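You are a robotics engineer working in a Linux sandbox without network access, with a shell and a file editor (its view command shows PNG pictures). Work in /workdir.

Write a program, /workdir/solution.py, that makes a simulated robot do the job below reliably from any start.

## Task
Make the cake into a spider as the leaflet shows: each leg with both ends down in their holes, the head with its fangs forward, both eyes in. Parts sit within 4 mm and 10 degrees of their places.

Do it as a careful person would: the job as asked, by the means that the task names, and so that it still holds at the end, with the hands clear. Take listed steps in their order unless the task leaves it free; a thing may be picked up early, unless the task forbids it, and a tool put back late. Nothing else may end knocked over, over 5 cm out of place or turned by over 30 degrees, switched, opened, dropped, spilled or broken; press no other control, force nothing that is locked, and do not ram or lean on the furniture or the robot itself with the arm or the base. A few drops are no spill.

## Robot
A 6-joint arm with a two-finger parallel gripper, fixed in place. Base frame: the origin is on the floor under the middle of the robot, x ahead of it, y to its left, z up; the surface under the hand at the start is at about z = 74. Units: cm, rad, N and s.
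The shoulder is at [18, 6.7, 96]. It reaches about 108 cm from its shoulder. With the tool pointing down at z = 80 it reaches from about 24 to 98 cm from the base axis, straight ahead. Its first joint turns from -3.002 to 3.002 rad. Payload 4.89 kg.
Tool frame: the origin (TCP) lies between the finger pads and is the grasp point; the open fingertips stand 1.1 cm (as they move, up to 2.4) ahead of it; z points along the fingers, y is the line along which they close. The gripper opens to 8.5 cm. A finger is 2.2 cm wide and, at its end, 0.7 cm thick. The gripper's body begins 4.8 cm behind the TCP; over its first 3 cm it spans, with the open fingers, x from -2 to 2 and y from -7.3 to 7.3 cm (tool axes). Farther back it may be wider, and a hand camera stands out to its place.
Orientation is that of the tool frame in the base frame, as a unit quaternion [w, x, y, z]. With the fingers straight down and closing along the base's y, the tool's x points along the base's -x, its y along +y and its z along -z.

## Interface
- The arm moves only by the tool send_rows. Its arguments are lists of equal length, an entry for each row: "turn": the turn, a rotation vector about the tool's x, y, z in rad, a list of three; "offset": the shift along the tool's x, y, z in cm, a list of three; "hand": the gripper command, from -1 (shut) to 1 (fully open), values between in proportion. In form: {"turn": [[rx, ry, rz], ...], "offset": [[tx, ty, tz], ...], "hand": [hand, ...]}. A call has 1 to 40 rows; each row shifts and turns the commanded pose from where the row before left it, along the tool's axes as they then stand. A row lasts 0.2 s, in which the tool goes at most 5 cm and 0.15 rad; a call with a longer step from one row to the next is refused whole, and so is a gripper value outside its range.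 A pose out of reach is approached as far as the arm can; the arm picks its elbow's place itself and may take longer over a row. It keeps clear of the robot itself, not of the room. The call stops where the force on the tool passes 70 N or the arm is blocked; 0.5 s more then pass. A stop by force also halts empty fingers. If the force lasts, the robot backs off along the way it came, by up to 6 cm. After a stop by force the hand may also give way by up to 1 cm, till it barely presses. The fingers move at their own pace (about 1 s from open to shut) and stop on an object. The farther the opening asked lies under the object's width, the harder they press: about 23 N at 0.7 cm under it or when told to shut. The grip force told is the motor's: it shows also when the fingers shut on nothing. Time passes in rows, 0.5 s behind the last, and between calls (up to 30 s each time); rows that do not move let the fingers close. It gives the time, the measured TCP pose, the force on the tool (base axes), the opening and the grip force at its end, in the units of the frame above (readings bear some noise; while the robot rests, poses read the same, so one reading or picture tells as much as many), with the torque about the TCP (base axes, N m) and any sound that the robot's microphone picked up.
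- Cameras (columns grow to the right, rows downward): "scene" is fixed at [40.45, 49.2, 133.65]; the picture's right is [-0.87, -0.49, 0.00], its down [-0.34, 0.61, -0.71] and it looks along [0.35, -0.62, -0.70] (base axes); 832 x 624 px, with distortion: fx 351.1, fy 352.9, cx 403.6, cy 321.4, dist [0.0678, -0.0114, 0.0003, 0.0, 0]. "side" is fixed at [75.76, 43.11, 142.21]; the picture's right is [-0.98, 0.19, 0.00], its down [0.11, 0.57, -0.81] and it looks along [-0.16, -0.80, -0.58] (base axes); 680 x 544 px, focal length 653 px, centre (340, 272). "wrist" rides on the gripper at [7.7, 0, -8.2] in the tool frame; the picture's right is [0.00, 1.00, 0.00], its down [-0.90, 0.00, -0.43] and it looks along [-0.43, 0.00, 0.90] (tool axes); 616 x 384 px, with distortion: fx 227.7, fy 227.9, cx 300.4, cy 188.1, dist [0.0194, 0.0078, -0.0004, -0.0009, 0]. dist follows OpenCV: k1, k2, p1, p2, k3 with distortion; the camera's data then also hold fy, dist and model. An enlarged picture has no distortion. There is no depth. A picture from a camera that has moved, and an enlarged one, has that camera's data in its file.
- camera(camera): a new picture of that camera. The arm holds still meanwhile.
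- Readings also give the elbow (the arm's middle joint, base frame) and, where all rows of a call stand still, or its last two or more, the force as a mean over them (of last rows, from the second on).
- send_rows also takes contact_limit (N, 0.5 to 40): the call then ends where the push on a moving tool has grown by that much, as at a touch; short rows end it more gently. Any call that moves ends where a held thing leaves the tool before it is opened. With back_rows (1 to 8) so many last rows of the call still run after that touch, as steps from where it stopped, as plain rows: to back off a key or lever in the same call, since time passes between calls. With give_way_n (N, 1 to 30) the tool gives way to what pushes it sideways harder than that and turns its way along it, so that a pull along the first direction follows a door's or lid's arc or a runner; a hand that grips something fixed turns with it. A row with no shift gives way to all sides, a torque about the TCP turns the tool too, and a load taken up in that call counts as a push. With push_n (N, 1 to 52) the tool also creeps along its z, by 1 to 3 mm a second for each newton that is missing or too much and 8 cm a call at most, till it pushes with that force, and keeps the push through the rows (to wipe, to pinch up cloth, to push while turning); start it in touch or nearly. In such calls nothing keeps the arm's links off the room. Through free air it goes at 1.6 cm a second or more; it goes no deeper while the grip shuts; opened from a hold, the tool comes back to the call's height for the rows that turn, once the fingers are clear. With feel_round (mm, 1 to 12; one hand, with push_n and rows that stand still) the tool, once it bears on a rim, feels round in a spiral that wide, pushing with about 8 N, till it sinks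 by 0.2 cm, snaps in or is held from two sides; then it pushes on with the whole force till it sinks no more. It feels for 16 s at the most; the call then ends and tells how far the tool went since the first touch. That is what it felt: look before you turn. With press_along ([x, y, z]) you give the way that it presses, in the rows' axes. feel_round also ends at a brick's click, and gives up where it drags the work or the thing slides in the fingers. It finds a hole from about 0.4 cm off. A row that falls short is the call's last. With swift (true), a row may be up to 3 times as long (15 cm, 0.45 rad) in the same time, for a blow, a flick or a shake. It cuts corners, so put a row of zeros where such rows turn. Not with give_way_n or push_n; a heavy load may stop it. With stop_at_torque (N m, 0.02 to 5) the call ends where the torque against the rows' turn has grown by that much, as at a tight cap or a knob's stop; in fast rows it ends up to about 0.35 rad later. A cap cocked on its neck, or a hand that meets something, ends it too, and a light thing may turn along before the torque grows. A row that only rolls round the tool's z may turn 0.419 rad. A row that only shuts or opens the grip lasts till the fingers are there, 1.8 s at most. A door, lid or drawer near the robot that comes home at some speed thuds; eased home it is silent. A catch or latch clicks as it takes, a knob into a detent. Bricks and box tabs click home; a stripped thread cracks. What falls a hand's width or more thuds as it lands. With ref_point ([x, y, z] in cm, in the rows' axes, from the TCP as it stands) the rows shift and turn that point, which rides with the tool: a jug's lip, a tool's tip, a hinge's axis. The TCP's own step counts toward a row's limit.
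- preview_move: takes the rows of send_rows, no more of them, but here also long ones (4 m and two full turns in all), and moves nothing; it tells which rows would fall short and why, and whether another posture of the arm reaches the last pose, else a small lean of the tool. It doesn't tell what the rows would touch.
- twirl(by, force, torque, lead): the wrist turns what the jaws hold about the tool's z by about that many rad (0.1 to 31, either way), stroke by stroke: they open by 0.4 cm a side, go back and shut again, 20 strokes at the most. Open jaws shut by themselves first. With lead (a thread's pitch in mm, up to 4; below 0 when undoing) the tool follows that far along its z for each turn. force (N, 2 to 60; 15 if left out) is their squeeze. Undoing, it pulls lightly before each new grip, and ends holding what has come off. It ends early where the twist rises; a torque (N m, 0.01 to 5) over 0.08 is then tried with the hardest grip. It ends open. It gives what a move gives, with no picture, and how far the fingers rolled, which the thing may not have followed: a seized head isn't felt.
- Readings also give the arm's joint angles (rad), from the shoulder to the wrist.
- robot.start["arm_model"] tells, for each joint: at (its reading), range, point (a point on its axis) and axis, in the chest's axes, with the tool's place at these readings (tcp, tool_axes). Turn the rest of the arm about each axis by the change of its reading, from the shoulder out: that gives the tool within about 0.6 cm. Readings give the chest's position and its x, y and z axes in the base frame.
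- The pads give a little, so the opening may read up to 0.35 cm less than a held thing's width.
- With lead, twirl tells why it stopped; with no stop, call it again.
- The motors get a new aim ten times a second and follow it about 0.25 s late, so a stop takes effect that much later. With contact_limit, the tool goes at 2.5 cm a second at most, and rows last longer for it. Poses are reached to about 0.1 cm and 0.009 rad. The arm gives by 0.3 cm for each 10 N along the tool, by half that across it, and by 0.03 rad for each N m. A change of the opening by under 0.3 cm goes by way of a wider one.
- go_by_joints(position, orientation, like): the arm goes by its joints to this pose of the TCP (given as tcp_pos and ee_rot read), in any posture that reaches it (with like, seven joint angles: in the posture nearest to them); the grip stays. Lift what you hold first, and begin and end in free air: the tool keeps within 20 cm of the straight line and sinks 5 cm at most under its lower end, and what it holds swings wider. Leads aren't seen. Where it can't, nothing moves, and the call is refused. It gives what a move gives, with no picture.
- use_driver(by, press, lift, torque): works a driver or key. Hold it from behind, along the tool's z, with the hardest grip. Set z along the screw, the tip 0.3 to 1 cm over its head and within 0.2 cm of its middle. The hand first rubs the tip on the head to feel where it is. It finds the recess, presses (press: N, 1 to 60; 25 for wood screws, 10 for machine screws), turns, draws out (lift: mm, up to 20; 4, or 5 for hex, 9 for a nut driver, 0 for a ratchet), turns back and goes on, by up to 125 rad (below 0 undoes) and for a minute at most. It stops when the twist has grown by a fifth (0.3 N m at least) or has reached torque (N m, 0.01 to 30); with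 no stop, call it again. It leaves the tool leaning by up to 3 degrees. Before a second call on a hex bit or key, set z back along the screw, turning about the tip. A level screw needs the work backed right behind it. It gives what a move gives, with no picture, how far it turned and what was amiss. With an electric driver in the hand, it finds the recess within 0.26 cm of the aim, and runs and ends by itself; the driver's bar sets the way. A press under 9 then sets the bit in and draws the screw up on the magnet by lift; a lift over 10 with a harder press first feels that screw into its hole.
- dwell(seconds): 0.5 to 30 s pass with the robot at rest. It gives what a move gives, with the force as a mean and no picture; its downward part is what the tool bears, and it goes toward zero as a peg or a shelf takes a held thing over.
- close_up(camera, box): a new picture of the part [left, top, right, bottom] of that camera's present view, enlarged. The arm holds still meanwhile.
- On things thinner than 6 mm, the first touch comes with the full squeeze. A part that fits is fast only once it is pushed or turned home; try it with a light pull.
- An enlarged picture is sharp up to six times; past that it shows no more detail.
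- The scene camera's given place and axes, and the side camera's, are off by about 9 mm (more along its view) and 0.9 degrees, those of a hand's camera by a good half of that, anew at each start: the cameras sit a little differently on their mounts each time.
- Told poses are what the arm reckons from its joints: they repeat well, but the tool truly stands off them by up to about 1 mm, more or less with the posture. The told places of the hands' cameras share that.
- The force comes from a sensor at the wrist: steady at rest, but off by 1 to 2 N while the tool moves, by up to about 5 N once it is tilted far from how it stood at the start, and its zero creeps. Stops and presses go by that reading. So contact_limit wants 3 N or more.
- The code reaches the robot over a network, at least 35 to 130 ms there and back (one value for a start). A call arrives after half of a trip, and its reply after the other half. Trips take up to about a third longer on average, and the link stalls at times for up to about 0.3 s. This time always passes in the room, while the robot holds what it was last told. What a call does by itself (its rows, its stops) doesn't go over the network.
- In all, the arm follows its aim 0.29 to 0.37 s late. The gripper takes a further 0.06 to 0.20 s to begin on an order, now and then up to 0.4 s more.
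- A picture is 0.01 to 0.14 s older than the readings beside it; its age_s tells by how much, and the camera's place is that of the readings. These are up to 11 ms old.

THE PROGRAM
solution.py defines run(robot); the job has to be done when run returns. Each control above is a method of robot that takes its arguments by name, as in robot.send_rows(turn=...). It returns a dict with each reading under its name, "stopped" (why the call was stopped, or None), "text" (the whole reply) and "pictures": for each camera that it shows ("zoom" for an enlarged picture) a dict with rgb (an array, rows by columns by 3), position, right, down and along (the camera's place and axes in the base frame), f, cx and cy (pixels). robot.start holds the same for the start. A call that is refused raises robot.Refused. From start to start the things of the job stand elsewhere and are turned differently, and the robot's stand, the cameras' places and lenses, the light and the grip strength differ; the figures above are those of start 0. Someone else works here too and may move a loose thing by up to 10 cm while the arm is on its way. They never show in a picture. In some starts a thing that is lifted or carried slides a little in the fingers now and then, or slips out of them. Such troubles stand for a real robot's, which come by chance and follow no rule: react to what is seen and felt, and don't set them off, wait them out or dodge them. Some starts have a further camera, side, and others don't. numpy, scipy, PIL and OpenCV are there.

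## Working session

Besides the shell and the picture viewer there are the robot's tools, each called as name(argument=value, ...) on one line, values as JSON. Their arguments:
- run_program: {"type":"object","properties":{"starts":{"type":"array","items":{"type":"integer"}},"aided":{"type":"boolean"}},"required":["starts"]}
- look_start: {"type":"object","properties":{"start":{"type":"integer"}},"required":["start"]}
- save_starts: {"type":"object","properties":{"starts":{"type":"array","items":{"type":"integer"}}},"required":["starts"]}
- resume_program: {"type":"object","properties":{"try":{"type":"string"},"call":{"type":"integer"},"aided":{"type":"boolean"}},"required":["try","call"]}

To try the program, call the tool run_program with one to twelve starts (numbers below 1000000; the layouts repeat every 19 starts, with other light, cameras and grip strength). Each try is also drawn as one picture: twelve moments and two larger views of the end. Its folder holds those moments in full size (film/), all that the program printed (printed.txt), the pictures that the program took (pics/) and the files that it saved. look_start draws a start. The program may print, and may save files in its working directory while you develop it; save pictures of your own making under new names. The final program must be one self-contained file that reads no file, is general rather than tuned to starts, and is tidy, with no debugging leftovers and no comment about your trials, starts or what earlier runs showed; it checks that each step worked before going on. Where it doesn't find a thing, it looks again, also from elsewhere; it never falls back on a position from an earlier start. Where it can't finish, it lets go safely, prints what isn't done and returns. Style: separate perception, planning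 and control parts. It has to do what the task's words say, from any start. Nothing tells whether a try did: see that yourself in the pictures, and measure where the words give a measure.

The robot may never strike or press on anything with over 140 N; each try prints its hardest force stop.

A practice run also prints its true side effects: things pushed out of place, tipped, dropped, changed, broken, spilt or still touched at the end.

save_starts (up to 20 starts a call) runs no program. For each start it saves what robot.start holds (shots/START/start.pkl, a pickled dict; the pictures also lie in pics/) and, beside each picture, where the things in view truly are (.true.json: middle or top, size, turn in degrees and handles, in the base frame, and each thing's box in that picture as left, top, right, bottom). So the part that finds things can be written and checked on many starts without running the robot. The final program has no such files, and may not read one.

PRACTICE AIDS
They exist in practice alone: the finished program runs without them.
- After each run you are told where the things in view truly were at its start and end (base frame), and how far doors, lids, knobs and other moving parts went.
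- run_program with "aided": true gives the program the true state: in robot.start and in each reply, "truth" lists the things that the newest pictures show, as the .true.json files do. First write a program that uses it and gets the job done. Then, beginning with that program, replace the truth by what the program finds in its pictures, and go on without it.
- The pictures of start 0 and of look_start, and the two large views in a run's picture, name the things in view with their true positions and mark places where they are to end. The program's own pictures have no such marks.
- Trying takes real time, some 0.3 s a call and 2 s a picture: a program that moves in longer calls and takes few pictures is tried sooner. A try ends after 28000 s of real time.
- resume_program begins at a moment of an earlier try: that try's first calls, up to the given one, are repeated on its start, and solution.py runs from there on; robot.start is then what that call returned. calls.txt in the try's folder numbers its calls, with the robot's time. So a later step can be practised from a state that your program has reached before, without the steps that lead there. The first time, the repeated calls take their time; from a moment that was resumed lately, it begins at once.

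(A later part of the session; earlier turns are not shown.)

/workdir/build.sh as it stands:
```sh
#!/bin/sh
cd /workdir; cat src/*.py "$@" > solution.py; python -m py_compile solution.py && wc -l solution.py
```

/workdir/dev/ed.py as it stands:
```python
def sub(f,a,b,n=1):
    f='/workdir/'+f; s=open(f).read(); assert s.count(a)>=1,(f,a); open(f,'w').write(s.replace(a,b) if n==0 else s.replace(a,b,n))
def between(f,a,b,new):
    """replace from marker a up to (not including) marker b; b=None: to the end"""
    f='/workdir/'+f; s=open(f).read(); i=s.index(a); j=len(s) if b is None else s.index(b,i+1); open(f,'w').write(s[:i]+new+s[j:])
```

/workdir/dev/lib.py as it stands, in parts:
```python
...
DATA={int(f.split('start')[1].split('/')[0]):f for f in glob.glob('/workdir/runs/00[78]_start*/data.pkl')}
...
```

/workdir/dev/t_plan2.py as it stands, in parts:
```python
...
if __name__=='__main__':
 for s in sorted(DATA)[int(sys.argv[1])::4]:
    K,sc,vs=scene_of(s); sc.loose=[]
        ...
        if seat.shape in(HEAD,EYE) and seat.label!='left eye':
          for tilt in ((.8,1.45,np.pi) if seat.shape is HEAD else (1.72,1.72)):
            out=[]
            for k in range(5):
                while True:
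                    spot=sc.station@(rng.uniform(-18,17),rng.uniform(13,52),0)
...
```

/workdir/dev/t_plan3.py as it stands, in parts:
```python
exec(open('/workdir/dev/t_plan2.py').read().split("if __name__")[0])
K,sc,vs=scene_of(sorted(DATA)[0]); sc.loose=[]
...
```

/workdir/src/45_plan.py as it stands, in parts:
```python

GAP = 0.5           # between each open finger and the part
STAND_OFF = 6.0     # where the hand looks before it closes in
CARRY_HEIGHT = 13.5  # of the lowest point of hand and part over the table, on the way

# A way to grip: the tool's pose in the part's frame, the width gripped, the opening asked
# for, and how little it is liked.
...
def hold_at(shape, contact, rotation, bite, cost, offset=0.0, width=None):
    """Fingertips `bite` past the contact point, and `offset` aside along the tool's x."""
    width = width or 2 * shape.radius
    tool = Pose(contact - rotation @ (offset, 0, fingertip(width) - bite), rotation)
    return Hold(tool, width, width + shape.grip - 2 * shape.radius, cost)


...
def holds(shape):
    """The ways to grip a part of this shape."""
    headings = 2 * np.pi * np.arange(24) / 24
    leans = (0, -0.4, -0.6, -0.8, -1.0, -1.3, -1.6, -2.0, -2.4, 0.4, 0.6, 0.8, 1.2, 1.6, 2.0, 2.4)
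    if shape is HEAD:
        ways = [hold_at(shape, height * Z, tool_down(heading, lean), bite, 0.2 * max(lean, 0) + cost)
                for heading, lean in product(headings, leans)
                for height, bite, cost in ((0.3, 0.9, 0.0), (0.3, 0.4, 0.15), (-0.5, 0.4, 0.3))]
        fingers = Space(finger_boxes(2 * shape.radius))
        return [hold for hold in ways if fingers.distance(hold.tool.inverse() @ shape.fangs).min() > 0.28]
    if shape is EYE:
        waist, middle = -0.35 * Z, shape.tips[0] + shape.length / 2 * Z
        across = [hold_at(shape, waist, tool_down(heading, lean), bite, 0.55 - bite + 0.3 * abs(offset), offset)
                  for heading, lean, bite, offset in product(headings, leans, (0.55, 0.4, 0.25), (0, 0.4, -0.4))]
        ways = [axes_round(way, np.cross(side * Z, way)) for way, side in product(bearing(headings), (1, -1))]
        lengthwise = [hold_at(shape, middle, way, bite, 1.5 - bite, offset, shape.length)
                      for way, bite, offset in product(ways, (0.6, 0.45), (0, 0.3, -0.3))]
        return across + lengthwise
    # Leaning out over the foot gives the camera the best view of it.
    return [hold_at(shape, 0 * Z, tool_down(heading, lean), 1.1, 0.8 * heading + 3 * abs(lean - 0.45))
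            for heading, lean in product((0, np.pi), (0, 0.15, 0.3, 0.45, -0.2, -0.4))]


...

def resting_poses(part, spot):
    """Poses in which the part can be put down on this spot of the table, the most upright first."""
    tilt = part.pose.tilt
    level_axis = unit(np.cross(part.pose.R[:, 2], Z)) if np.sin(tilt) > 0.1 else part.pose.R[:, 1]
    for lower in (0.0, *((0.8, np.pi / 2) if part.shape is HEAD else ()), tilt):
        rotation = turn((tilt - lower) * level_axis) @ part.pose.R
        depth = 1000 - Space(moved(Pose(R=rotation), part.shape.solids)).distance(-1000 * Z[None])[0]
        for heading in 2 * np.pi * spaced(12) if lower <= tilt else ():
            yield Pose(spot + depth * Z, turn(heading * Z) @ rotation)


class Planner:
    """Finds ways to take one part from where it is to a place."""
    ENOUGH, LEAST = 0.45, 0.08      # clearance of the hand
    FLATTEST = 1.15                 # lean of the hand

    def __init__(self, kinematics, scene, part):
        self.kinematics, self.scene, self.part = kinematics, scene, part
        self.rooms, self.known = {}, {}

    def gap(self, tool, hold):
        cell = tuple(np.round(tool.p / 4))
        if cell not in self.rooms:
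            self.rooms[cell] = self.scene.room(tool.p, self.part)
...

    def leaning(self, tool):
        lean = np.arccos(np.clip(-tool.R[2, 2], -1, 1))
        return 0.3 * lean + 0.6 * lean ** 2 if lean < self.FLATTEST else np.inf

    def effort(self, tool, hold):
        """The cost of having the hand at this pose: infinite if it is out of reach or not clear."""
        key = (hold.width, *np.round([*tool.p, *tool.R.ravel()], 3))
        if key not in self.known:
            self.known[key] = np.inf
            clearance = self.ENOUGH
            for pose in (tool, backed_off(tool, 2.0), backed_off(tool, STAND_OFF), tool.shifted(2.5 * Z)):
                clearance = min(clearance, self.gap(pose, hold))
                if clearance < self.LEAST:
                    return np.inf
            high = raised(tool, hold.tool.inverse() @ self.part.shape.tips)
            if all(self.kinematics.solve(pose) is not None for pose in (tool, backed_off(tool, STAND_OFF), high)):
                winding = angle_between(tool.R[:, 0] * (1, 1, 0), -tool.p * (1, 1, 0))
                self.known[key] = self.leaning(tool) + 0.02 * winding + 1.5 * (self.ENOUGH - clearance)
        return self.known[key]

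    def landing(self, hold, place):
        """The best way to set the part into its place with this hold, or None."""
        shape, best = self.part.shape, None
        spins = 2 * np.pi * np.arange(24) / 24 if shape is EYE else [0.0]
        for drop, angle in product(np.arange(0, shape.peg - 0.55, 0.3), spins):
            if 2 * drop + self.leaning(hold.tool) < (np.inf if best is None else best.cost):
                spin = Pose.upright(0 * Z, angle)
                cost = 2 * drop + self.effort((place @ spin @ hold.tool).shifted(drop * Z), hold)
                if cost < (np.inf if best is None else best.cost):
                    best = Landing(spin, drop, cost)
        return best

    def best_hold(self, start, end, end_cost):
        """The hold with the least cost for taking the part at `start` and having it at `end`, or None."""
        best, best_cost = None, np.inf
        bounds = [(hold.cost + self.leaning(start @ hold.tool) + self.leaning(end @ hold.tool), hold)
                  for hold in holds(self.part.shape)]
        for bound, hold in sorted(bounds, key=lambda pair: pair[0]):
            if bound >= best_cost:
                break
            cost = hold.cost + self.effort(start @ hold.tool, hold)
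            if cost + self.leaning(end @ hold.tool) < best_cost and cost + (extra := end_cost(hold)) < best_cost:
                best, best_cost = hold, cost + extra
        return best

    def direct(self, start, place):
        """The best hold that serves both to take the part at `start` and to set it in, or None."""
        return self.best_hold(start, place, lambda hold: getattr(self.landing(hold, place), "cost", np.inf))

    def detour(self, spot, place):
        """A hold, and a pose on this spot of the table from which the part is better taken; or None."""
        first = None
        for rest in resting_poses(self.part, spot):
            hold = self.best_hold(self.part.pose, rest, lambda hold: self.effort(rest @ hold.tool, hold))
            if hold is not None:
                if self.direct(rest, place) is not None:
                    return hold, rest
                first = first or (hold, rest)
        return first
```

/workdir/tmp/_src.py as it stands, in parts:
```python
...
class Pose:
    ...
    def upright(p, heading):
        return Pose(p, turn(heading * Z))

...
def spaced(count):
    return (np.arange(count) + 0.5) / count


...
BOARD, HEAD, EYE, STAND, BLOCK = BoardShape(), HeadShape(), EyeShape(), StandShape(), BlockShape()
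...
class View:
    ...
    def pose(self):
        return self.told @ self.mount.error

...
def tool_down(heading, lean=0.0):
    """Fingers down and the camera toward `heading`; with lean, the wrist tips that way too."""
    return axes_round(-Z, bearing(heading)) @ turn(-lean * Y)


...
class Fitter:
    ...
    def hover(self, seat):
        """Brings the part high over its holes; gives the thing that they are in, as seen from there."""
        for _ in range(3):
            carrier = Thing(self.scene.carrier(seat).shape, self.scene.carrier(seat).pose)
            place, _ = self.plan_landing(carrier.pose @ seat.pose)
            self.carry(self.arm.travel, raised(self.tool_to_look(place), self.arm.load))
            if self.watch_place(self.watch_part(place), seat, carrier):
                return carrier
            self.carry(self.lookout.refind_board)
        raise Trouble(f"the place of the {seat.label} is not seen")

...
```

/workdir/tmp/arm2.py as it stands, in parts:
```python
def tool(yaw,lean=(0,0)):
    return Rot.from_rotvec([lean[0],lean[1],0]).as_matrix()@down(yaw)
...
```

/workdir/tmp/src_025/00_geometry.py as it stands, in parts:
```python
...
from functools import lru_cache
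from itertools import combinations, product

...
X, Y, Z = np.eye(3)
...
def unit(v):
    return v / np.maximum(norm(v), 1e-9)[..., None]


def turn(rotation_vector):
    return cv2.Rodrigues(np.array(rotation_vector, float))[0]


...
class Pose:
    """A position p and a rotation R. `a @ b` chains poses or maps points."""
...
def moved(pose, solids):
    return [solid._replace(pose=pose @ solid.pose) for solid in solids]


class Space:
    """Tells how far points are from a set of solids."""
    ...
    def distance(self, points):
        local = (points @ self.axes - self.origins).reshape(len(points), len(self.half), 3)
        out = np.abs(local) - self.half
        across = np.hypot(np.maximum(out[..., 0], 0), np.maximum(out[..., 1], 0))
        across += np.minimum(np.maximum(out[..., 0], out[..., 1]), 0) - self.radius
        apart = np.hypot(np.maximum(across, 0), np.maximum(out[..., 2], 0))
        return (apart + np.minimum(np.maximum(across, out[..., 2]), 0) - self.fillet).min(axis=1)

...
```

```bash
cd /workdir && python - <<'E'
import sys; sys.path.insert(0,'dev')
from ed import *
sub('src/45_plan.py','''        across = [hold_at(shape, waist, tool_down(heading, lean), bite, 0.55 - bite + 0.3 * abs(offset), offset)
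                  for heading, lean, bite, offset in product(headings, leans, (0.55, 0.4, 0.25), (0, 0.4, -0.4))]
''','''        across = [hold_at(shape, waist, tool_down(heading, lean), bite, 2 * (0.55 - bite) + 0.5 * offset ** 2, offset)
                  for heading, lean, bite, offset
                  in product(headings, leans, (0.55, 0.4, 0.25), (0, 0.35, -0.35, 0.65, -0.65))]
''')
sub('src/45_plan.py','''bite, 1.5 - bite, offset, shape.length)''','''bite, 2.0 - bite, offset, shape.length)''')
between('src/45_plan.py','def resting_poses','class Planner','''def resting_poses(shape, pose, spot):
    """Poses in which a part can be put down on this spot of the table, the most upright first."""
    level_axis = unit(np.cross(pose.R[:, 2], Z)) if np.sin(pose.tilt) > 0.1 else pose.R[:, 1]
    for tilt in (0.0, *((0.8, np.pi / 2) if shape is HEAD else ()), pose.tilt):
        rotation = turn((pose.tilt - tilt) * level_axis) @ pose.R
        depth = 1000 - Space(moved(Pose(R=rotation), shape.solids)).distance(-1000 * Z[None])[0]
        for heading in 2 * np.pi * spaced(12) if tilt <= pose.tilt else ():
            yield Pose(spot + depth * Z, turn(heading * Z) @ rotation)


def leaning(way):
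    """The cost of having the fingers point this way."""
    lean = np.arccos(np.clip(-way[..., 2], -1, 1))
    return np.where(lean < FLATTEST, 0.3 * lean + 0.6 * lean ** 2, np.inf)


''')
sub('src/45_plan.py','''    FLATTEST = 1.15                 # lean of the hand
''','')
sub('src/45_plan.py','''GAP = 0.5           # between each open finger and the part
STAND_OFF = 6.0     # where the hand looks before it closes in
CARRY_HEIGHT = 13.5  # of the lowest point of hand and part over the table, on the way
''','''GAP = 0.5               # between each open finger and the part
STAND_OFF = 6.0         # where the hand looks before it closes in
CARRY_HEIGHT = 13.5     # of the lowest point of hand and part over the table, on the way
FLATTEST = 1.15         # the most that the hand may lean
''')
between('src/45_plan.py','    def leaning(self','    def effort','')
sub('src/45_plan.py','''        self.rooms, self.known = {}, {}
''','''        self.rooms, self.known = {}, {}
        self.holds = holds(part.shape)
        self.ways = np.array([hold.tool.R[:, 2] for hold in self.holds])
        self.costs = np.array([hold.cost for hold in self.holds])
''')
sub('src/45_plan.py','self.known[key] = self.leaning(tool)','self.known[key] = leaning(tool.R[:, 2])')
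sub('src/45_plan.py','2 * drop + self.leaning(hold.tool)','2 * drop + leaning(hold.tool.R[:, 2])')
between('src/45_plan.py','''        best, best_cost = None, np.inf
        bounds''','    def direct','''        best, best_cost = None, np.inf
        end_bounds = leaning(self.ways @ end.R.T)
        bounds = self.costs + leaning(self.ways @ start.R.T) + end_bounds
        for index in np.argsort(bounds, kind="stable"):
            if bounds[index] >= best_cost:
                break
            hold = self.holds[index]
            cost = hold.cost + self.effort(start @ hold.tool, hold)
            if cost + end_bounds[index] < best_cost and cost + (extra := end_cost(hold)) < best_cost:
                best, best_cost = hold, cost + extra
        return best

''')
between('src/45_plan.py','    def detour',None,'''    def shifts(self, start, spot):
        """Holds with which the part can be taken at `start`, each with a pose on this spot of the table."""
        for rest in resting_poses(self.part.shape, start, spot):
            hold = self.best_hold(start, rest, lambda hold: self.effort(rest @ hold.tool, hold))
            if hold is not None:
                yield hold, rest

    def detour(self, spot, place):
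        """A hold, and a pose on this spot of the table from which the part is better taken; or None."""
        options = list(self.shifts(self.part.pose, spot))
        last = (option for option in options if self.direct(option[1], place))
        last_but_one = (option for option in options
                        if any(self.direct(later, place) for _, later in self.shifts(option[1], spot)))
        return next(chain(last, last_but_one, options), None)
''')
sub('src/00_geometry.py','import combinations, product','import chain, combinations, product')
E
python dev/t_plan3.py 0
```

```text
left eye none 0.5s
left eye none 1.4s
   s41/57t0 w=1.9 bite=0.40 off=0.35 15.3s
left eye none 1.5s
   s53/46t0 w=1.9 bite=0.40 off=-0.35 14.3s
left eye none 0.2s
left eye none 0.1s
   s7/7t99 w=1.9 bite=0.40 off=-0.00 17.1s
left eye none 0.2s
left eye none 1.4s
   s53/46t0 w=1.9 bite=0.40 off=-0.35 15.2s
left eye none 1.5s
   s41/57t0 w=1.9 bite=0.40 off=0.35 14.9s
right eye none 1.7s
   s41/57t0 w=1.9 bite=0.25 off=0.00 12.4s
right eye none 0.2s
   s7/7t99 w=1.9 bite=0.40 off=0.00 16.6s
right eye none 0.2s
   s16/16t99 w=1.9 bite=0.25 off=0.65 16.4s
right eye none 0.2s
   s7/7t99 w=1.9 bite=0.40 off=0.00 16.2s
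right eye none 1.7s
   s53/46t0 w=1.9 bite=0.40 off=-0.35 12.3s
right eye none 0.2s
right eye none 0.2s
   s7/7t99 w=1.9 bite=0.40 off=0.00 15.3s
right eye none 0.2s
   s7/7t99 w=1.9 bite=0.40 off=0.00 14.7s
```

```bash
cd /workdir && python - <<'E'
import sys; sys.path.insert(0,'dev')
from ed import *
sub('src/45_plan.py','''        options = list(self.shifts(self.part.pose, spot))
''','''        options = sorted(self.shifts(self.part.pose, spot), key=lambda pair: 10 * pair[1].tilt + pair[0].cost)
''')
sub('src/45_plan.py','''can be put down on this spot of the table, the most upright first."""''','''can be put down on this spot of the table: as it lies, or more upright."""''')
sub('dev/t_plan2.py',"for tilt in ((.8,1.45,np.pi) if seat.shape is HEAD else (1.72,1.72)):","for tilt in ((1.45,np.pi) if seat.shape is HEAD else (1.72,)):")
sub('dev/t_plan2.py',"range(5):\n                while","range(3):\n                while")
sub('dev/t_plan2.py',"for s in sorted(DATA)[int(sys.argv[1])::4]:","for s in ([13,0],[14,3])[int(sys.argv[1])]:")
E
(timeout 560 python dev/t_plan2.py 0 > tmp/p0.txt &  timeout 560 python dev/t_plan2.py 1 > tmp/p1.txt; wait); cat tmp/p0.txt tmp/p1.txt
```

```text
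13 head 83 D49/34 | s32/39t46 D30/34 | D49/34
13 head 180 NONE[-13.  41.] | s42/49t90 D46/46 | s42/48t90 D46/46
13 right eye 99 s7/7t99 s53/46t0 D0/0(45s) | s7/7t99 s53/46t0 D0/0(41s) | s7/7t99 s53/46t0 D0/0(42s)
0 head 83 s40/46t0 D0/0 | D62/23 | s35/57t0 D0/0
0 head 180 s42/48t90 D44/46 | s42/48t90 D56/34 | s42/49t90 D56/34
0 right eye 99 s41/57t0 D0/0(24s) | s53/46t0 D0/0(25s) | s53/46t0 D0/0(26s)
14 head 83 s34/57t0 D0/0 | s26/57t0 D0/0 | D60/23
14 head 180 s42/49t90 D44/46 | s42/48t90 D44/46 | s42/42t180 s42/48t90 D44/46
14 right eye 99 s9/9t99 s53/46t0 D0/0(49s) | s53/46t0 D0/0(27s) | s7/7t99 s53/46t0 D0/0(47s)
3 head 83 s30/57t0 D0/0 | s26/36t46 D31/23 | D50/34
3 head 180 s42/48t90 D56/34 | s42/48t90 D56/34 | s42/49t90 D56/34
3 right eye 99 NONE[-15.  32.] | s7/7t99 s53/46t0 D0/0(42s) | s7/7t99 s41/57t0 D0/0(46s)
```

```bash
cd /workdir && ./build.sh dev/trace.py
```

```text
1809 solution.py
```

run_program(starts=[2,11,30,33,34,35,36,37,38,39,40,41], aided=true)

```text
start 2: the program ran to its end; ended at 839 s after 428 calls; force stops 0; side effects: none; picture: runs/027_start2/film.png
truly, at the start (base frame, cm): long chocolate leg middle [84.8, 6.4, 80.2], turned 147.0 degrees; short chocolate leg middle [82.9, 1.9, 79.6], turned 147.0 degrees; long chocolate leg middle [79.6, -1.6, 80.2], turned 147.0 degrees; short chocolate leg middle [77.6, -6.1, 79.6], turned 147.0 degrees; long chocolate leg middle [46.0, -39.2, 80.2], turned 139.0 degrees; short chocolate leg middle [43.4, -43.3, 79.6], turned 139.0 degrees; long chocolate leg middle [39.7, -46.4, 80.2], turned 139.0 degrees; short chocolate leg middle [37.1, -50.6, 79.6], turned 139.0 degrees; chocolate spider head middle [37.2, -63.2, 75.9], turned 49.0 degrees; sugar eye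 middle [49.6, -50.5, 75.5], turned 143.0 degrees; sugar eye middle [26.7, -35.0, 75.5], turned 123.0 degrees; drying block middle [80.5, 0.6, 77.1], turned -123.0 degrees; cake board middle [61.0, -22.7, 78.4], turned -135.0 degrees; marker cap middle [88.9, 19.0, 74.5], turned 25.0 degrees
truly, at the end (base frame, cm): long chocolate leg middle [62.1, -13.2, 80.2], turned 77.0 degrees; short chocolate leg middle [65.4, -15.8, 79.6], turned 49.0 degrees; long chocolate leg middle [68.9, -23.0, 80.2], turned -7.0 degrees; short chocolate leg middle [67.6, -19.0, 79.6], turned 21.0 degrees; long chocolate leg middle [61.2, -30.6, 80.2], turned -83.0 degrees; short chocolate leg middle [57.2, -29.4, 79.6], turned -111.0 degrees; long chocolate leg middle [51.5, -23.9, 80.2], turned -167.0 degrees; short chocolate leg middle [54.1, -27.2, 79.6], turned -139.0 degrees; chocolate spider head middle [57.3, -19.1, 80.6], turned -136.0 degrees; sugar eye middle [56.3, -19.7, 82.8], turned 173.0 degrees; sugar eye middle [58.1, -18.1, 82.8], turned -157.0 degrees; cake board middle [61.0, -22.7, 78.4], turned -135.0 degrees; leaflet middle [80.1, -36.3, 87.3], turned -135.0 degrees; drying block middle [80.5, 0.6, 77.1], turned -123.0 degrees; drying block middle [40.9, -44.3, 77.1], turned -131.0 degrees; topper stand middle [33.2, -36.0, 75.1], turned -135.0 degrees
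front left long leg: the front left long leg does not go in
The spider is complete.

start 11: the program ran to its end; ended at 1236 s after 636 calls; force stops 0; side effects: none; picture: runs/027_start11/film.png
truly, at the start (base frame, cm): long chocolate leg middle [86.9, -8.4, 80.2], turned 111.0 degrees; short chocolate leg middle [82.7, -10.9, 79.6], turned 111.0 degrees; long chocolate leg middle [78.0, -11.8, 80.2], turned 111.0 degrees; short chocolate leg middle [73.8, -14.3, 79.6], turned 111.0 degrees; long chocolate leg middle [49.4, -57.0, 80.2], turned 141.0 degrees; short chocolate leg middle [47.0, -61.3, 79.6], turned 141.0 degrees; long chocolate leg middle [43.4, -64.5, 80.2], turned 141.0 degrees; short chocolate leg middle [40.9, -68.7, 79.6], turned 141.0 degrees; chocolate spider head middle [20.3, -60.9, 75.9], turned -107.0 degrees; sugar eye middle [38.0, -74.2, 75.5], turned -146.0 degrees; sugar eye middle [43.9, -53.1, 75.0], turned 43.0 degrees; drying block middle [80.0, -10.5, 77.1], turned -159.0 degrees
truly, at the end (base frame, cm): long chocolate leg middle [62.1, -27.5, 80.2], turned 78.0 degrees; short chocolate leg middle [65.4, -30.0, 79.6], turned 49.0 degrees; long chocolate leg middle [68.8, -37.1, 80.2], turned -6.0 degrees; short chocolate leg middle [67.6, -33.2, 79.6], turned 20.0 degrees; long chocolate leg middle [61.2, -44.8, 80.2], turned -83.0 degrees; short chocolate leg middle [57.2, -43.5, 79.6], turned -112.0 degrees; long chocolate leg middle [51.5, -38.0, 80.2], turned -167.0 degrees; short chocolate leg middle [54.0, -41.3, 79.6], turned -139.0 degrees; chocolate spider head middle [57.2, -33.2, 80.6], turned -140.0 degrees; sugar eye middle [28.5, -73.1, 75.0], turned -85.0 degrees; sugar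 eye middle [21.0, -61.6, 74.9], turned 59.0 degrees; topper stand middle [35.7, -47.9, 75.1], turned -108.0 degrees; drying block middle [44.5, -62.3, 77.1], turned -129.0 degrees
left eye: the eye is no longer where it was
left eye: the arm fell short
While freeing the hand: the arm fell short
left eye: the arm fell short
While freeing the hand: the arm fell short
left eye: the arm fell short
While freeing the hand: the arm fell short
left eye: the arm fell short
While freeing the hand: the arm fell short
right eye: the arm fell short
While freeing the hand: the arm fell short
right eye: the arm fell short
While freeing the hand: the arm fell short
right eye: the arm fell short
While freeing the hand: the arm fell short
right eye: the arm fell short
While freeing the hand: the arm fell short
right eye: the arm fell short
While freeing the hand: the arm fell short
Not done: left eye, right eye

start 30: the program ran to its end; ended at 753 s after 371 calls; force stops 0; side effects: none; picture: runs/027_start30/film.png
truly, at the start (base frame, cm): long chocolate leg middle [86.9, -8.4, 80.2], turned 111.0 degrees; short chocolate leg middle [82.7, -10.9, 79.6], turned 111.0 degrees; long chocolate leg middle [78.0, -11.8, 80.2], turned 111.0 degrees; short chocolate leg middle [73.8, -14.3, 79.6], turned 111.0 degrees; long chocolate leg middle [49.4, -57.0, 80.2], turned 141.0 degrees; short chocolate leg middle [47.0, -61.3, 79.6], turned 141.0 degrees; long chocolate leg middle [43.4, -64.5, 80.2], turned 141.0 degrees; short chocolate leg middle [40.9, -68.7, 79.6], turned 141.0 degrees; chocolate spider head middle [20.3, -60.9, 75.9], turned -107.0 degrees; sugar eye middle [38.0, -74.2, 75.5], turned -146.0 degrees; sugar eye middle [43.9, -53.1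, 75.0], turned 43.0 degrees; topper stand middle [35.7, -47.9, 75.1], turned -108.0 degrees; cake board middle [61.0, -36.9, 78.4], turned -135.0 degrees; drying block middle [44.5, -62.3, 77.1], turned -129.0 degrees
truly, at the end (base frame, cm): long chocolate leg middle [62.0, -27.4, 80.2], turned 77.0 degrees; short chocolate leg middle [65.4, -30.0, 79.6], turned 49.0 degrees; long chocolate leg middle [68.9, -37.2, 80.2], turned -7.0 degrees; short chocolate leg middle [67.6, -33.2, 79.6], turned 20.0 degrees; long chocolate leg middle [61.2, -44.8, 80.2], turned -83.0 degrees; short chocolate leg middle [57.2, -43.5, 79.6], turned -112.0 degrees; long chocolate leg middle [51.5, -38.0, 80.2], turned -167.0 degrees; short chocolate leg middle [54.1, -41.3, 79.6], turned -140.0 degrees; chocolate spider head middle [57.2, -33.2, 80.6], turned -136.0 degrees; sugar eye middle [56.2, -33.9, 82.8], turned -59.0 degrees; sugar eye middle [58.0, -32.2, 82.8], turned -132.0 degrees; cake board middle [61.0, -36.9, 78.4], turned -135.0 degrees; leaflet middle [83.5, -47.8, 87.3], turned -134.0 degrees; drying block middle [80.0, -10.5, 77.1], turned -159.0 degrees; topper stand middle [35.7, -47.9, 75.1], turned -108.0 degrees; drying block middle [44.5, -62.3, 77.1], turned -129.0 degrees
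The spider is complete.

start 33: the program ran to its end; ended at 666 s after 336 calls; force stops 0; side effects: none; picture: runs/027_start33/film.png
truly, at the start (base frame, cm): long chocolate leg middle [69.1, -8.6, 80.2], turned 166.0 degrees; short chocolate leg middle [68.7, -13.5, 79.6], turned 166.0 degrees; long chocolate leg middle [66.7, -17.9, 80.2], turned 166.0 degrees; short chocolate leg middle [66.3, -22.8, 79.6], turned 166.0 degrees; long chocolate leg middle [34.2, -58.6, 80.2], turned 127.0 degrees; short chocolate leg middle [30.9, -62.2, 79.6], turned 127.0 degrees; long chocolate leg middle [26.5, -64.4, 80.2], turned 127.0 degrees; short chocolate leg middle [23.2, -67.9, 79.6], turned 127.0 degrees; chocolate spider head middle [20.9, -53.0, 76.7], turned -138.0 degrees; sugar eye middle [14.4, -46.4, 75.5], turned 115.0 degrees; sugar eye middle [29.7, -45.7, 75.5], turned 133.0 degrees; cake board middle [46.8, -36.9, 78.4], turned -135.0 degrees; drying block middle [66.8, -15.5, 77.1], turned -104.0 degrees; leaflet middle [65.7, -51.8, 87.3], turned -134.0 degrees; marker cap middle [74.8, 4.8, 74.5], turned 25.0 degrees
truly, at the end (base frame, cm): long chocolate leg middle [48.0, -27.5, 80.2], turned 77.0 degrees; short chocolate leg middle [51.2, -30.0, 79.6], turned 49.0 degrees; long chocolate leg middle [54.7, -37.1, 80.2], turned -7.0 degrees; short chocolate leg middle [53.4, -33.2, 79.6], turned 20.0 degrees; long chocolate leg middle [47.0, -44.8, 80.2], turned -83.0 degrees; short chocolate leg middle [43.1, -43.5, 79.6], turned -111.0 degrees; long chocolate leg middle [37.4, -38.0, 80.2], turned -167.0 degrees; short chocolate leg middle [39.9, -41.3, 79.6], turned -139.0 degrees; chocolate spider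 head middle [43.1, -33.2, 80.6], turned -138.0 degrees; sugar eye middle [43.9, -32.3, 82.8], turned 65.0 degrees; sugar eye middle [42.1, -33.9, 82.8], turned 151.0 degrees; cake board middle [46.8, -36.9, 78.4], turned -135.0 degrees; leaflet middle [65.7, -51.8, 87.3], turned -134.0 degrees; drying block middle [66.8, -15.5, 77.1], turned -104.0 degrees; drying block middle [28.2, -62.6, 77.1], turned -143.0 degrees; topper stand middle [18.0, -55.7, 75.1], turned -138.0 degrees
The spider is complete.

start 34: the program ran to its end; ended at 641 s after 326 calls; force stops 0; side effects: none; picture: runs/027_start34/film.png
truly, at the start (base frame, cm): long chocolate leg middle [84.5, -18.0, 80.2], turned 160.0 degrees; short chocolate leg middle [83.6, -22.8, 79.6], turned 160.0 degrees; long chocolate leg middle [81.1, -27.0, 80.2], turned 160.0 degrees; short chocolate leg middle [80.2, -31.8, 79.6], turned 160.0 degrees; long chocolate leg middle [45.6, -65.9, 80.2], turned 132.0 degrees; short chocolate leg middle [42.6, -69.7, 79.6], turned 132.0 degrees; long chocolate leg middle [38.5, -72.4, 80.2], turned 132.0 degrees; short chocolate leg middle [35.5, -76.2, 79.6], turned 132.0 degrees; chocolate spider head middle [29.4, -59.7, 76.7], turned -117.0 degrees; sugar eye middle [45.0, -77.6, 75.5], turned 133.0 degrees; sugar eye middle [36.3, -45.0, 75.5], turned 65.0 degrees; topper stand middle [27.6, -63.3, 75.1], turned -117.0 degrees; cake board middle [57.4, -47.5, 78.4], turned -135.0 degrees; drying block middle [39.9, -70.4, 77.1], turned -138.0 degrees
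truly, at the end (base frame, cm): long chocolate leg middle [58.5, -38.1, 80.2], turned 77.0 degrees; short chocolate leg middle [61.8, -40.6, 79.6], turned 49.0 degrees; long chocolate leg middle [65.3, -47.7, 80.2], turned -7.0 degrees; short chocolate leg middle [64.0, -43.8, 79.6], turned 20.0 degrees; long chocolate leg middle [57.7, -55.4, 80.2], turned -83.0 degrees; short chocolate leg middle [53.7, -54.2, 79.6], turned -112.0 degrees; long chocolate leg middle [48.0, -48.6, 80.2], turned -167.0 degrees; short chocolate leg middle [50.5, -51.9, 79.6], turned -139.0 degrees; chocolate spider head middle [53.7, -43.8, 80.6], turned -136.0 degrees; sugar eye middle [54.4, -43.0, 82.8], turned 53.0 degrees; sugar eye middle [52.8, -44.5, 82.8], turned 79.0 degrees; cake board middle [57.4, -47.5, 78.4], turned -135.0 degrees; leaflet middle [81.1, -57.1, 87.3], turned -134.0 degrees; drying block middle [81.6, -24.6, 77.1], turned -110.0 degrees; drying block middle [39.9, -70.4, 77.1], turned -138.0 degrees; topper stand middle [27.6, -63.3, 75.1], turned -117.0 degrees
The spider is complete.

start 35: the program ran to its end; ended at 21 s after 10 calls; force stops 0; side effects: none; picture: runs/027_start35/film.png
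truly, at the start (base frame, cm): long chocolate leg middle [87.6, 7.1, 80.2], turned 168.0 degrees; short chocolate leg middle [87.4, 2.3, 79.6], turned 168.0 degrees; long chocolate leg middle [85.5, -2.2, 80.2], turned 168.0 degrees; short chocolate leg middle [85.3, -7.1, 79.6], turned 168.0 degrees; long chocolate leg middle [51.3, -45.3, 80.2], turned 132.0 degrees; short chocolate leg middle [48.3, -49.1, 79.6], turned 132.0 degrees; long chocolate leg middle [44.2, -51.7, 80.2], turned 132.0 degrees; short chocolate leg middle [41.1, -55.5, 79.6], turned 132.0 degrees; chocolate spider head middle [27.6, -53.1, 75.9], turned -141.0 degrees; sugar eye middle [49.2, -59.9, 75.5], turned 121.0 degrees; sugar eye middle [42.9, -24.0, 75.5], turned -12.0 degrees; topper stand middle [36.8, -39.6, 75.1], turned -135.0 degrees; drying block middle [45.7, -49.8, 77.1], turned -138.0 degrees
truly, at the end (base frame, cm): long chocolate leg middle [87.6, 7.1, 80.2], turned 168.0 degrees; short chocolate leg middle [87.4, 2.3, 79.6], turned 168.0 degrees; long chocolate leg middle [85.5, -2.2, 80.2], turned 168.0 degrees; short chocolate leg middle [85.3, -7.1, 79.6], turned 168.0 degrees; long chocolate leg middle [51.3, -45.3, 80.2], turned 132.0 degrees; short chocolate leg middle [48.3, -49.1, 79.6], turned 132.0 degrees; long chocolate leg middle [44.2, -51.7, 80.2], turned 132.0 degrees; short chocolate leg middle [41.1, -55.5, 79.6], turned 132.0 degrees; chocolate spider head middle [27.6, -53.1, 75.9], turned -141.0 degrees; sugar eye middle [49.2, -59.9, 75.5], turned 121.0 degrees; sugar eye middle [42.9, -24.0, 75.5], turned -12.0 degrees; drying block middle [85.6, 0.2, 77.1], turned -102.0 degrees; arm bone middle [106.8, 9.2, 78.4], turned 135.0 degrees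; marker cap middle [92.5, 15.5, 74.5], turned 25.0 degrees; food pen middle [99.4, 22.3, 80.8], turned -45.0 degrees; arm bone middle [110.3, 12.8, 78.4], turned 135.0 degrees
Nothing is done: the cake is not to be seen

start 36: the program ran to its end; ended at 735 s after 371 calls; force stops 0; side effects: none; picture: runs/027_start36/film.png
truly, at the start (base frame, cm): long chocolate leg middle [88.4, -15.0, 80.2], turned 108.0 degrees; short chocolate leg middle [84.0, -17.3, 79.6], turned 108.0 degrees; long chocolate leg middle [79.2, -18.0, 80.2], turned 108.0 degrees; short chocolate leg middle [74.9, -20.2, 79.6], turned 108.0 degrees; long chocolate leg middle [49.1, -68.5, 80.2], turned 141.0 degrees; short chocolate leg middle [46.7, -72.7, 79.6], turned 141.0 degrees; long chocolate leg middle [43.0, -76.0, 80.2], turned 141.0 degrees; short chocolate leg middle [40.6, -80.2, 79.6], turned 141.0 degrees; chocolate spider head middle [31.4, -70.1, 75.7], turned 122.0 degrees; sugar eye middle [20.7, -59.2, 75.5], turned 121.0 degrees; sugar eye middle [36.3, -47.7, 75.5], turned -29.0 degrees; topper stand middle [34.3, -62.1, 75.1], turned -146.0 degrees; drying block middle [44.2, -73.8, 77.1], turned -129.0 degrees
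truly, at the end (base frame, cm): long chocolate leg middle [62.1, -34.5, 80.2], turned 77.0 degrees; short chocolate leg middle [65.4, -37.1, 79.6], turned 49.0 degrees; long chocolate leg middle [68.9, -44.2, 80.2], turned -7.0 degrees; short chocolate leg middle [67.6, -40.2, 79.6], turned 21.0 degrees; long chocolate leg middle [61.2, -51.9, 80.2], turned -83.0 degrees; short chocolate leg middle [57.3, -50.6, 79.6], turned -111.0 degrees; long chocolate leg middle [51.5, -45.1, 80.2], turned -167.0 degrees; short chocolate leg middle [54.1, -48.4, 79.6], turned -139.0 degrees; chocolate spider head middle [57.3, -40.2, 80.6], turned -133.0 degrees; sugar eye middle [57.9, -39.2, 82.8], turned 55.0 degrees; sugar eye middle [56.4, -40.9, 82.8], turned -13.0 degrees; cake board middle [61.0, -44.0, 78.4], turned -135.0 degrees; leaflet middle [78.1, -61.0, 87.3], turned -135.0 degrees; drying block middle [81.4, -16.8, 77.1], turned -162.0 degrees; topper stand middle [34.3, -62.1, 75.1], turned -146.0 degrees; drying block middle [44.2, -73.8, 77.1], turned -129.0 degrees
head: no head where it was seen
The spider is complete.

start 37: the program ran to its end; ended at 684 s after 346 calls; force stops 0; side effects: none; picture: runs/027_start37/film.png
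truly, at the start (base frame, cm): long chocolate leg middle [92.7, -7.3, 80.2], turned 132.0 degrees; short chocolate leg middle [89.7, -11.1, 79.6], turned 132.0 degrees; long chocolate leg middle [85.6, -13.7, 80.2], turned 132.0 degrees; short chocolate leg middle [82.6, -17.5, 79.6], turned 132.0 degrees; long chocolate leg middle [50.0, -48.7, 80.2], turned 126.0 degrees; short chocolate leg middle [46.6, -52.2, 79.6], turned 126.0 degrees; long chocolate leg middle [42.3, -54.4, 80.2], turned 126.0 degrees; short chocolate leg middle [38.9, -57.9, 79.6], turned 126.0 degrees; chocolate spider head middle [36.3, -33.7, 75.8], turned 123.0 degrees; sugar eye middle [28.0, -52.5, 75.5], turned 33.0 degrees; sugar eye middle [34.7, -63.6, 75.5], turned -170.0 degrees; cake board middle [61.0, -29.8, 78.4], turned -135.0 degrees
truly, at the end (base frame, cm): long chocolate leg middle [62.1, -20.4, 80.2], turned 77.0 degrees; short chocolate leg middle [65.4, -22.9, 79.6], turned 49.0 degrees; long chocolate leg middle [68.9, -30.1, 80.2], turned -7.0 degrees; short chocolate leg middle [67.6, -26.1, 79.6], turned 21.0 degrees; long chocolate leg middle [61.2, -37.7, 80.2], turned -83.0 degrees; short chocolate leg middle [57.2, -36.4, 79.6], turned -111.0 degrees; long chocolate leg middle [51.5, -30.9, 80.2], turned -167.0 degrees; short chocolate leg middle [54.1, -34.2, 79.6], turned -139.0 degrees; chocolate spider head middle [57.3, -26.1, 80.6], turned -136.0 degrees; sugar eye middle [56.3, -26.8, 82.8], turned 62.0 degrees; sugar eye middle [58.0, -25.2, 82.8], turned -21.0 degrees; cake board middle [61.0, -29.8, 78.4], turned -135.0 degrees; leaflet middle [77.1, -46.6, 87.3], turned -134.0 degrees; drying block middle [87.1, -11.8, 77.1], turned -138.0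 degrees; topper stand middle [34.0, -41.2, 75.1], turned -147.0 degrees; drying block middle [43.9, -52.6, 77.1], turned -144.0 degrees
The spider is complete.

start 38: the program ran to its end; ended at 661 s after 334 calls; force stops 0; side effects: none; picture: runs/027_start38/film.png
truly, at the start (base frame, cm): long chocolate leg middle [88.9, -7.5, 80.2], turned 105.0 degrees; short chocolate leg middle [84.5, -9.5, 79.6], turned 105.0 degrees; long chocolate leg middle [79.7, -10.0, 80.2], turned 105.0 degrees; short chocolate leg middle [75.3, -12.1, 79.6], turned 105.0 degrees; long chocolate leg middle [53.1, -53.2, 80.2], turned 133.0 degrees; short chocolate leg middle [50.1, -57.1, 79.6], turned 133.0 degrees; long chocolate leg middle [46.0, -59.7, 80.2], turned 133.0 degrees; short chocolate leg middle [43.0, -63.5, 79.6], turned 133.0 degrees; chocolate spider head middle [46.2, -43.6, 75.8], turned 17.0 degrees; sugar eye middle [33.3, -68.4, 75.5], turned 3.0 degrees; sugar eye middle [25.5, -51.4, 75.5], turned 155.0 degrees; drying block middle [81.9, -9.0, 77.1], turned -165.0 degrees
truly, at the end (base frame, cm): long chocolate leg middle [65.6, -23.9, 80.2], turned 78.0 degrees; short chocolate leg middle [68.9, -26.4, 79.6], turned 49.0 degrees; long chocolate leg middle [72.4, -33.6, 80.2], turned -7.0 degrees; short chocolate leg middle [71.1, -29.6, 79.6], turned 21.0 degrees; long chocolate leg middle [64.7, -41.2, 80.2], turned -83.0 degrees; short chocolate leg middle [60.8, -40.0, 79.6], turned -112.0 degrees; long chocolate leg middle [55.1, -34.5, 80.2], turned -167.0 degrees; short chocolate leg middle [57.6, -37.7, 79.6], turned -139.0 degrees; chocolate spider head middle [60.8, -29.7, 80.6], turned -140.0 degrees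; sugar eye middle [61.6, -28.8, 82.8], turned 93.0 degrees; sugar eye middle [59.8, -30.3, 82.8], turned -155.0 degrees; cake board middle [64.5, -33.3, 78.4], turned -135.0 degrees; leaflet middle [81.0, -50.8, 87.3], turned -134.0 degrees; drying block middle [81.9, -9.0, 77.1], turned -165.0 degrees; topper stand middle [38.1, -48.7, 75.1], turned -149.0 degrees; drying block middle [47.5, -57.8, 77.1], turned -137.0 degrees
The spider is complete.

start 39: the program ran to its end; ended at 682 s after 336 calls; force stops 0; side effects: none; picture: runs/027_start39/film.png
truly, at the start (base frame, cm): long chocolate leg middle [88.4, -5.4, 80.2], turned 128.0 degrees; short chocolate leg middle [85.2, -9.0, 79.6], turned 128.0 degrees; long chocolate leg middle [80.9, -11.3, 80.2], turned 128.0 degrees; short chocolate leg middle [77.6, -14.9, 79.6], turned 128.0 degrees; long chocolate leg middle [49.8, -55.6, 80.2], turned 138.0 degrees; short chocolate leg middle [47.2, -59.7, 79.6], turned 138.0 degrees; long chocolate leg middle [43.4, -62.7, 80.2], turned 138.0 degrees; short chocolate leg middle [40.8, -66.8, 79.6], turned 138.0 degrees; chocolate spider head middle [24.7, -49.9, 75.9], turned 23.0 degrees; sugar eye middle [33.2, -40.5, 75.5], turned -90.0 degrees; sugar eye middle [37.1, -75.8, 75.5], turned -53.0 degrees; topper stand middle [33.3, -50.2, 75.1], turned -135.0 degrees; drying block middle [44.6, -60.6, 77.1], turned -132.0 degrees; cake board middle [61.0, -36.9, 78.4], turned -135.0 degrees
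truly, at the end (base frame, cm): long chocolate leg middle [62.1, -27.4, 80.2], turned 77.0 degrees; short chocolate leg middle [65.4, -30.0, 79.6], turned 49.0 degrees; long chocolate leg middle [68.9, -37.1, 80.2], turned -7.0 degrees; short chocolate leg middle [67.6, -33.2, 79.6], turned 21.0 degrees; long chocolate leg middle [61.2, -44.8, 80.2], turned -84.0 degrees; short chocolate leg middle [57.3, -43.5, 79.6], turned -112.0 degrees; long chocolate leg middle [51.5, -38.0, 80.2], turned -167.0 degrees; short chocolate leg middle [54.1, -41.3, 79.6], turned -139.0 degrees; chocolate spider head middle [57.2, -33.2, 80.6], turned -134.0 degrees; sugar eye middle [56.4, -33.9, 82.8], turned -73.0 degrees; sugar eye middle [57.9, -32.3, 82.8], turned -105.0 degrees; cake board middle [61.0, -36.9, 78.4], turned -135.0 degrees; leaflet middle [77.2, -54.1, 87.3], turned -133.0 degrees; drying block middle [82.5, -9.5, 77.1], turned -142.0 degrees; drying block middle [44.6, -60.6, 77.1], turned -132.0 degrees; topper stand middle [33.3, -50.2, 75.1], turned -135.0 degrees
The spider is complete.

start 40: the program ran to its end; ended at 643 s after 328 calls; force stops 0; side effects: none; picture: runs/027_start40/film.png
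truly, at the start (base frame, cm): long chocolate leg middle [84.8, 6.4, 80.2], turned 147.0 degrees; short chocolate leg middle [82.9, 1.9, 79.6], turned 147.0 degrees; long chocolate leg middle [79.6, -1.6, 80.2], turned 147.0 degrees; short chocolate leg middle [77.6, -6.1, 79.6], turned 147.0 degrees; long chocolate leg middle [46.0, -39.2, 80.2], turned 139.0 degrees; short chocolate leg middle [43.4, -43.3, 79.6], turned 139.0 degrees; long chocolate leg middle [39.7, -46.4, 80.2], turned 139.0 degrees; short chocolate leg middle [37.1, -50.6, 79.6], turned 139.0 degrees; chocolate spider head middle [37.2, -63.2, 75.9], turned 49.0 degrees; sugar eye middle [49.6, -50.5, 75.5], turned 143.0 degrees; sugar eye middle [26.7, -35.0, 75.5], turned 123.0 degrees; topper stand middle [33.2, -36.0, 75.1], turned -135.0 degrees; drying block middle [40.9, -44.3, 77.1], turned -131.0 degrees; cake board middle [61.0, -22.7, 78.4], turned -135.0 degrees
truly, at the end (base frame, cm): long chocolate leg middle [62.1, -13.3, 80.2], turned 77.0 degrees; short chocolate leg middle [65.4, -15.9, 79.6], turned 49.0 degrees; long chocolate leg middle [68.9, -23.0, 80.2], turned -7.0 degrees; short chocolate leg middle [67.6, -19.0, 79.6], turned 21.0 degrees; long chocolate leg middle [61.2, -30.6, 80.2], turned -83.0 degrees; short chocolate leg middle [57.3, -29.4, 79.6], turned -112.0 degrees; long chocolate leg middle [51.5, -23.9, 80.2], turned -167.0 degrees; short chocolate leg middle [54.1, -27.1, 79.6], turned -138.0 degrees; chocolate spider head middle [57.3, -19.0, 80.6], turned -136.0 degrees; sugar eye middle [56.3, -19.7, 82.8], turned 178.0 degrees; sugar eye middle [58.0, -18.0, 82.8], turned -133.0 degrees; cake board middle [61.0, -22.7, 78.4], turned -135.0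 degrees; leaflet middle [80.1, -36.3, 87.3], turned -135.0 degrees; drying block middle [80.5, 0.6, 77.1], turned -123.0 degrees; drying block middle [40.9, -44.3, 77.1], turned -131.0 degrees; topper stand middle [33.2, -36.0, 75.1], turned -135.0 degrees
The spider is complete.

start 41: the program ran to its end; ended at 652 s after 337 calls; force stops 0; side effects: none; picture: runs/027_start41/film.png
truly, at the start (base frame, cm): long chocolate leg middle [96.4, -14.4, 80.2], turned 117.0 degrees; short chocolate leg middle [92.5, -17.3, 79.6], turned 117.0 degrees; long chocolate leg middle [87.9, -18.8, 80.2], turned 117.0 degrees; short chocolate leg middle [83.9, -21.7, 79.6], turned 117.0 degrees; long chocolate leg middle [48.3, -57.8, 80.2], turned 137.0 degrees; short chocolate leg middle [45.7, -61.9, 79.6], turned 137.0 degrees; long chocolate leg middle [41.8, -64.9, 80.2], turned 137.0 degrees; short chocolate leg middle [39.2, -68.9, 79.6], turned 137.0 degrees; chocolate spider head middle [24.8, -65.2, 75.9], turned -132.0 degrees; sugar eye middle [26.2, -57.8, 75.5], turned 134.0 degrees; sugar eye middle [43.2, -48.1, 75.5], turned -49.0 degrees; topper stand middle [33.3, -50.2, 75.1], turned -135.0 degrees; drying block middle [43.1, -62.8, 77.1], turned -133.0 degrees; cake board middle [61.0, -36.9, 78.4], turned -135.0 degrees
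truly, at the end (base frame, cm): long chocolate leg middle [62.1, -27.5, 80.2], turned 77.0 degrees; short chocolate leg middle [65.4, -30.0, 79.6], turned 49.0 degrees; long chocolate leg middle [68.9, -37.1, 80.2], turned -7.0 degrees; short chocolate leg middle [67.6, -33.2, 79.6], turned 21.0 degrees; long chocolate leg middle [61.2, -44.8, 80.2], turned -84.0 degrees; short chocolate leg middle [57.2, -43.5, 79.6], turned -110.0 degrees; long chocolate leg middle [51.5, -38.0, 80.2], turned -167.0 degrees; short chocolate leg middle [54.1, -41.3, 79.6], turned -139.0 degrees; chocolate spider head middle [57.2, -33.2, 80.6], turned -136.0 degrees; sugar eye middle [57.9, -32.3, 82.8], turned -89.0 degrees; sugar eye middle [56.3, -33.9, 82.8], turned -31.0 degrees; cake board middle [61.0, -36.9, 78.4], turned -135.0 degrees; leaflet middle [78.6, -53.5, 87.3], turned -135.0 degrees; drying block middle [89.8, -17.3, 77.1], turned -153.0 degrees; topper stand middle [33.3, -50.2, 75.1], turned -135.0 degrees; drying block middle [43.1, -62.8, 77.1], turned -133.0 degrees
The spider is complete.
```

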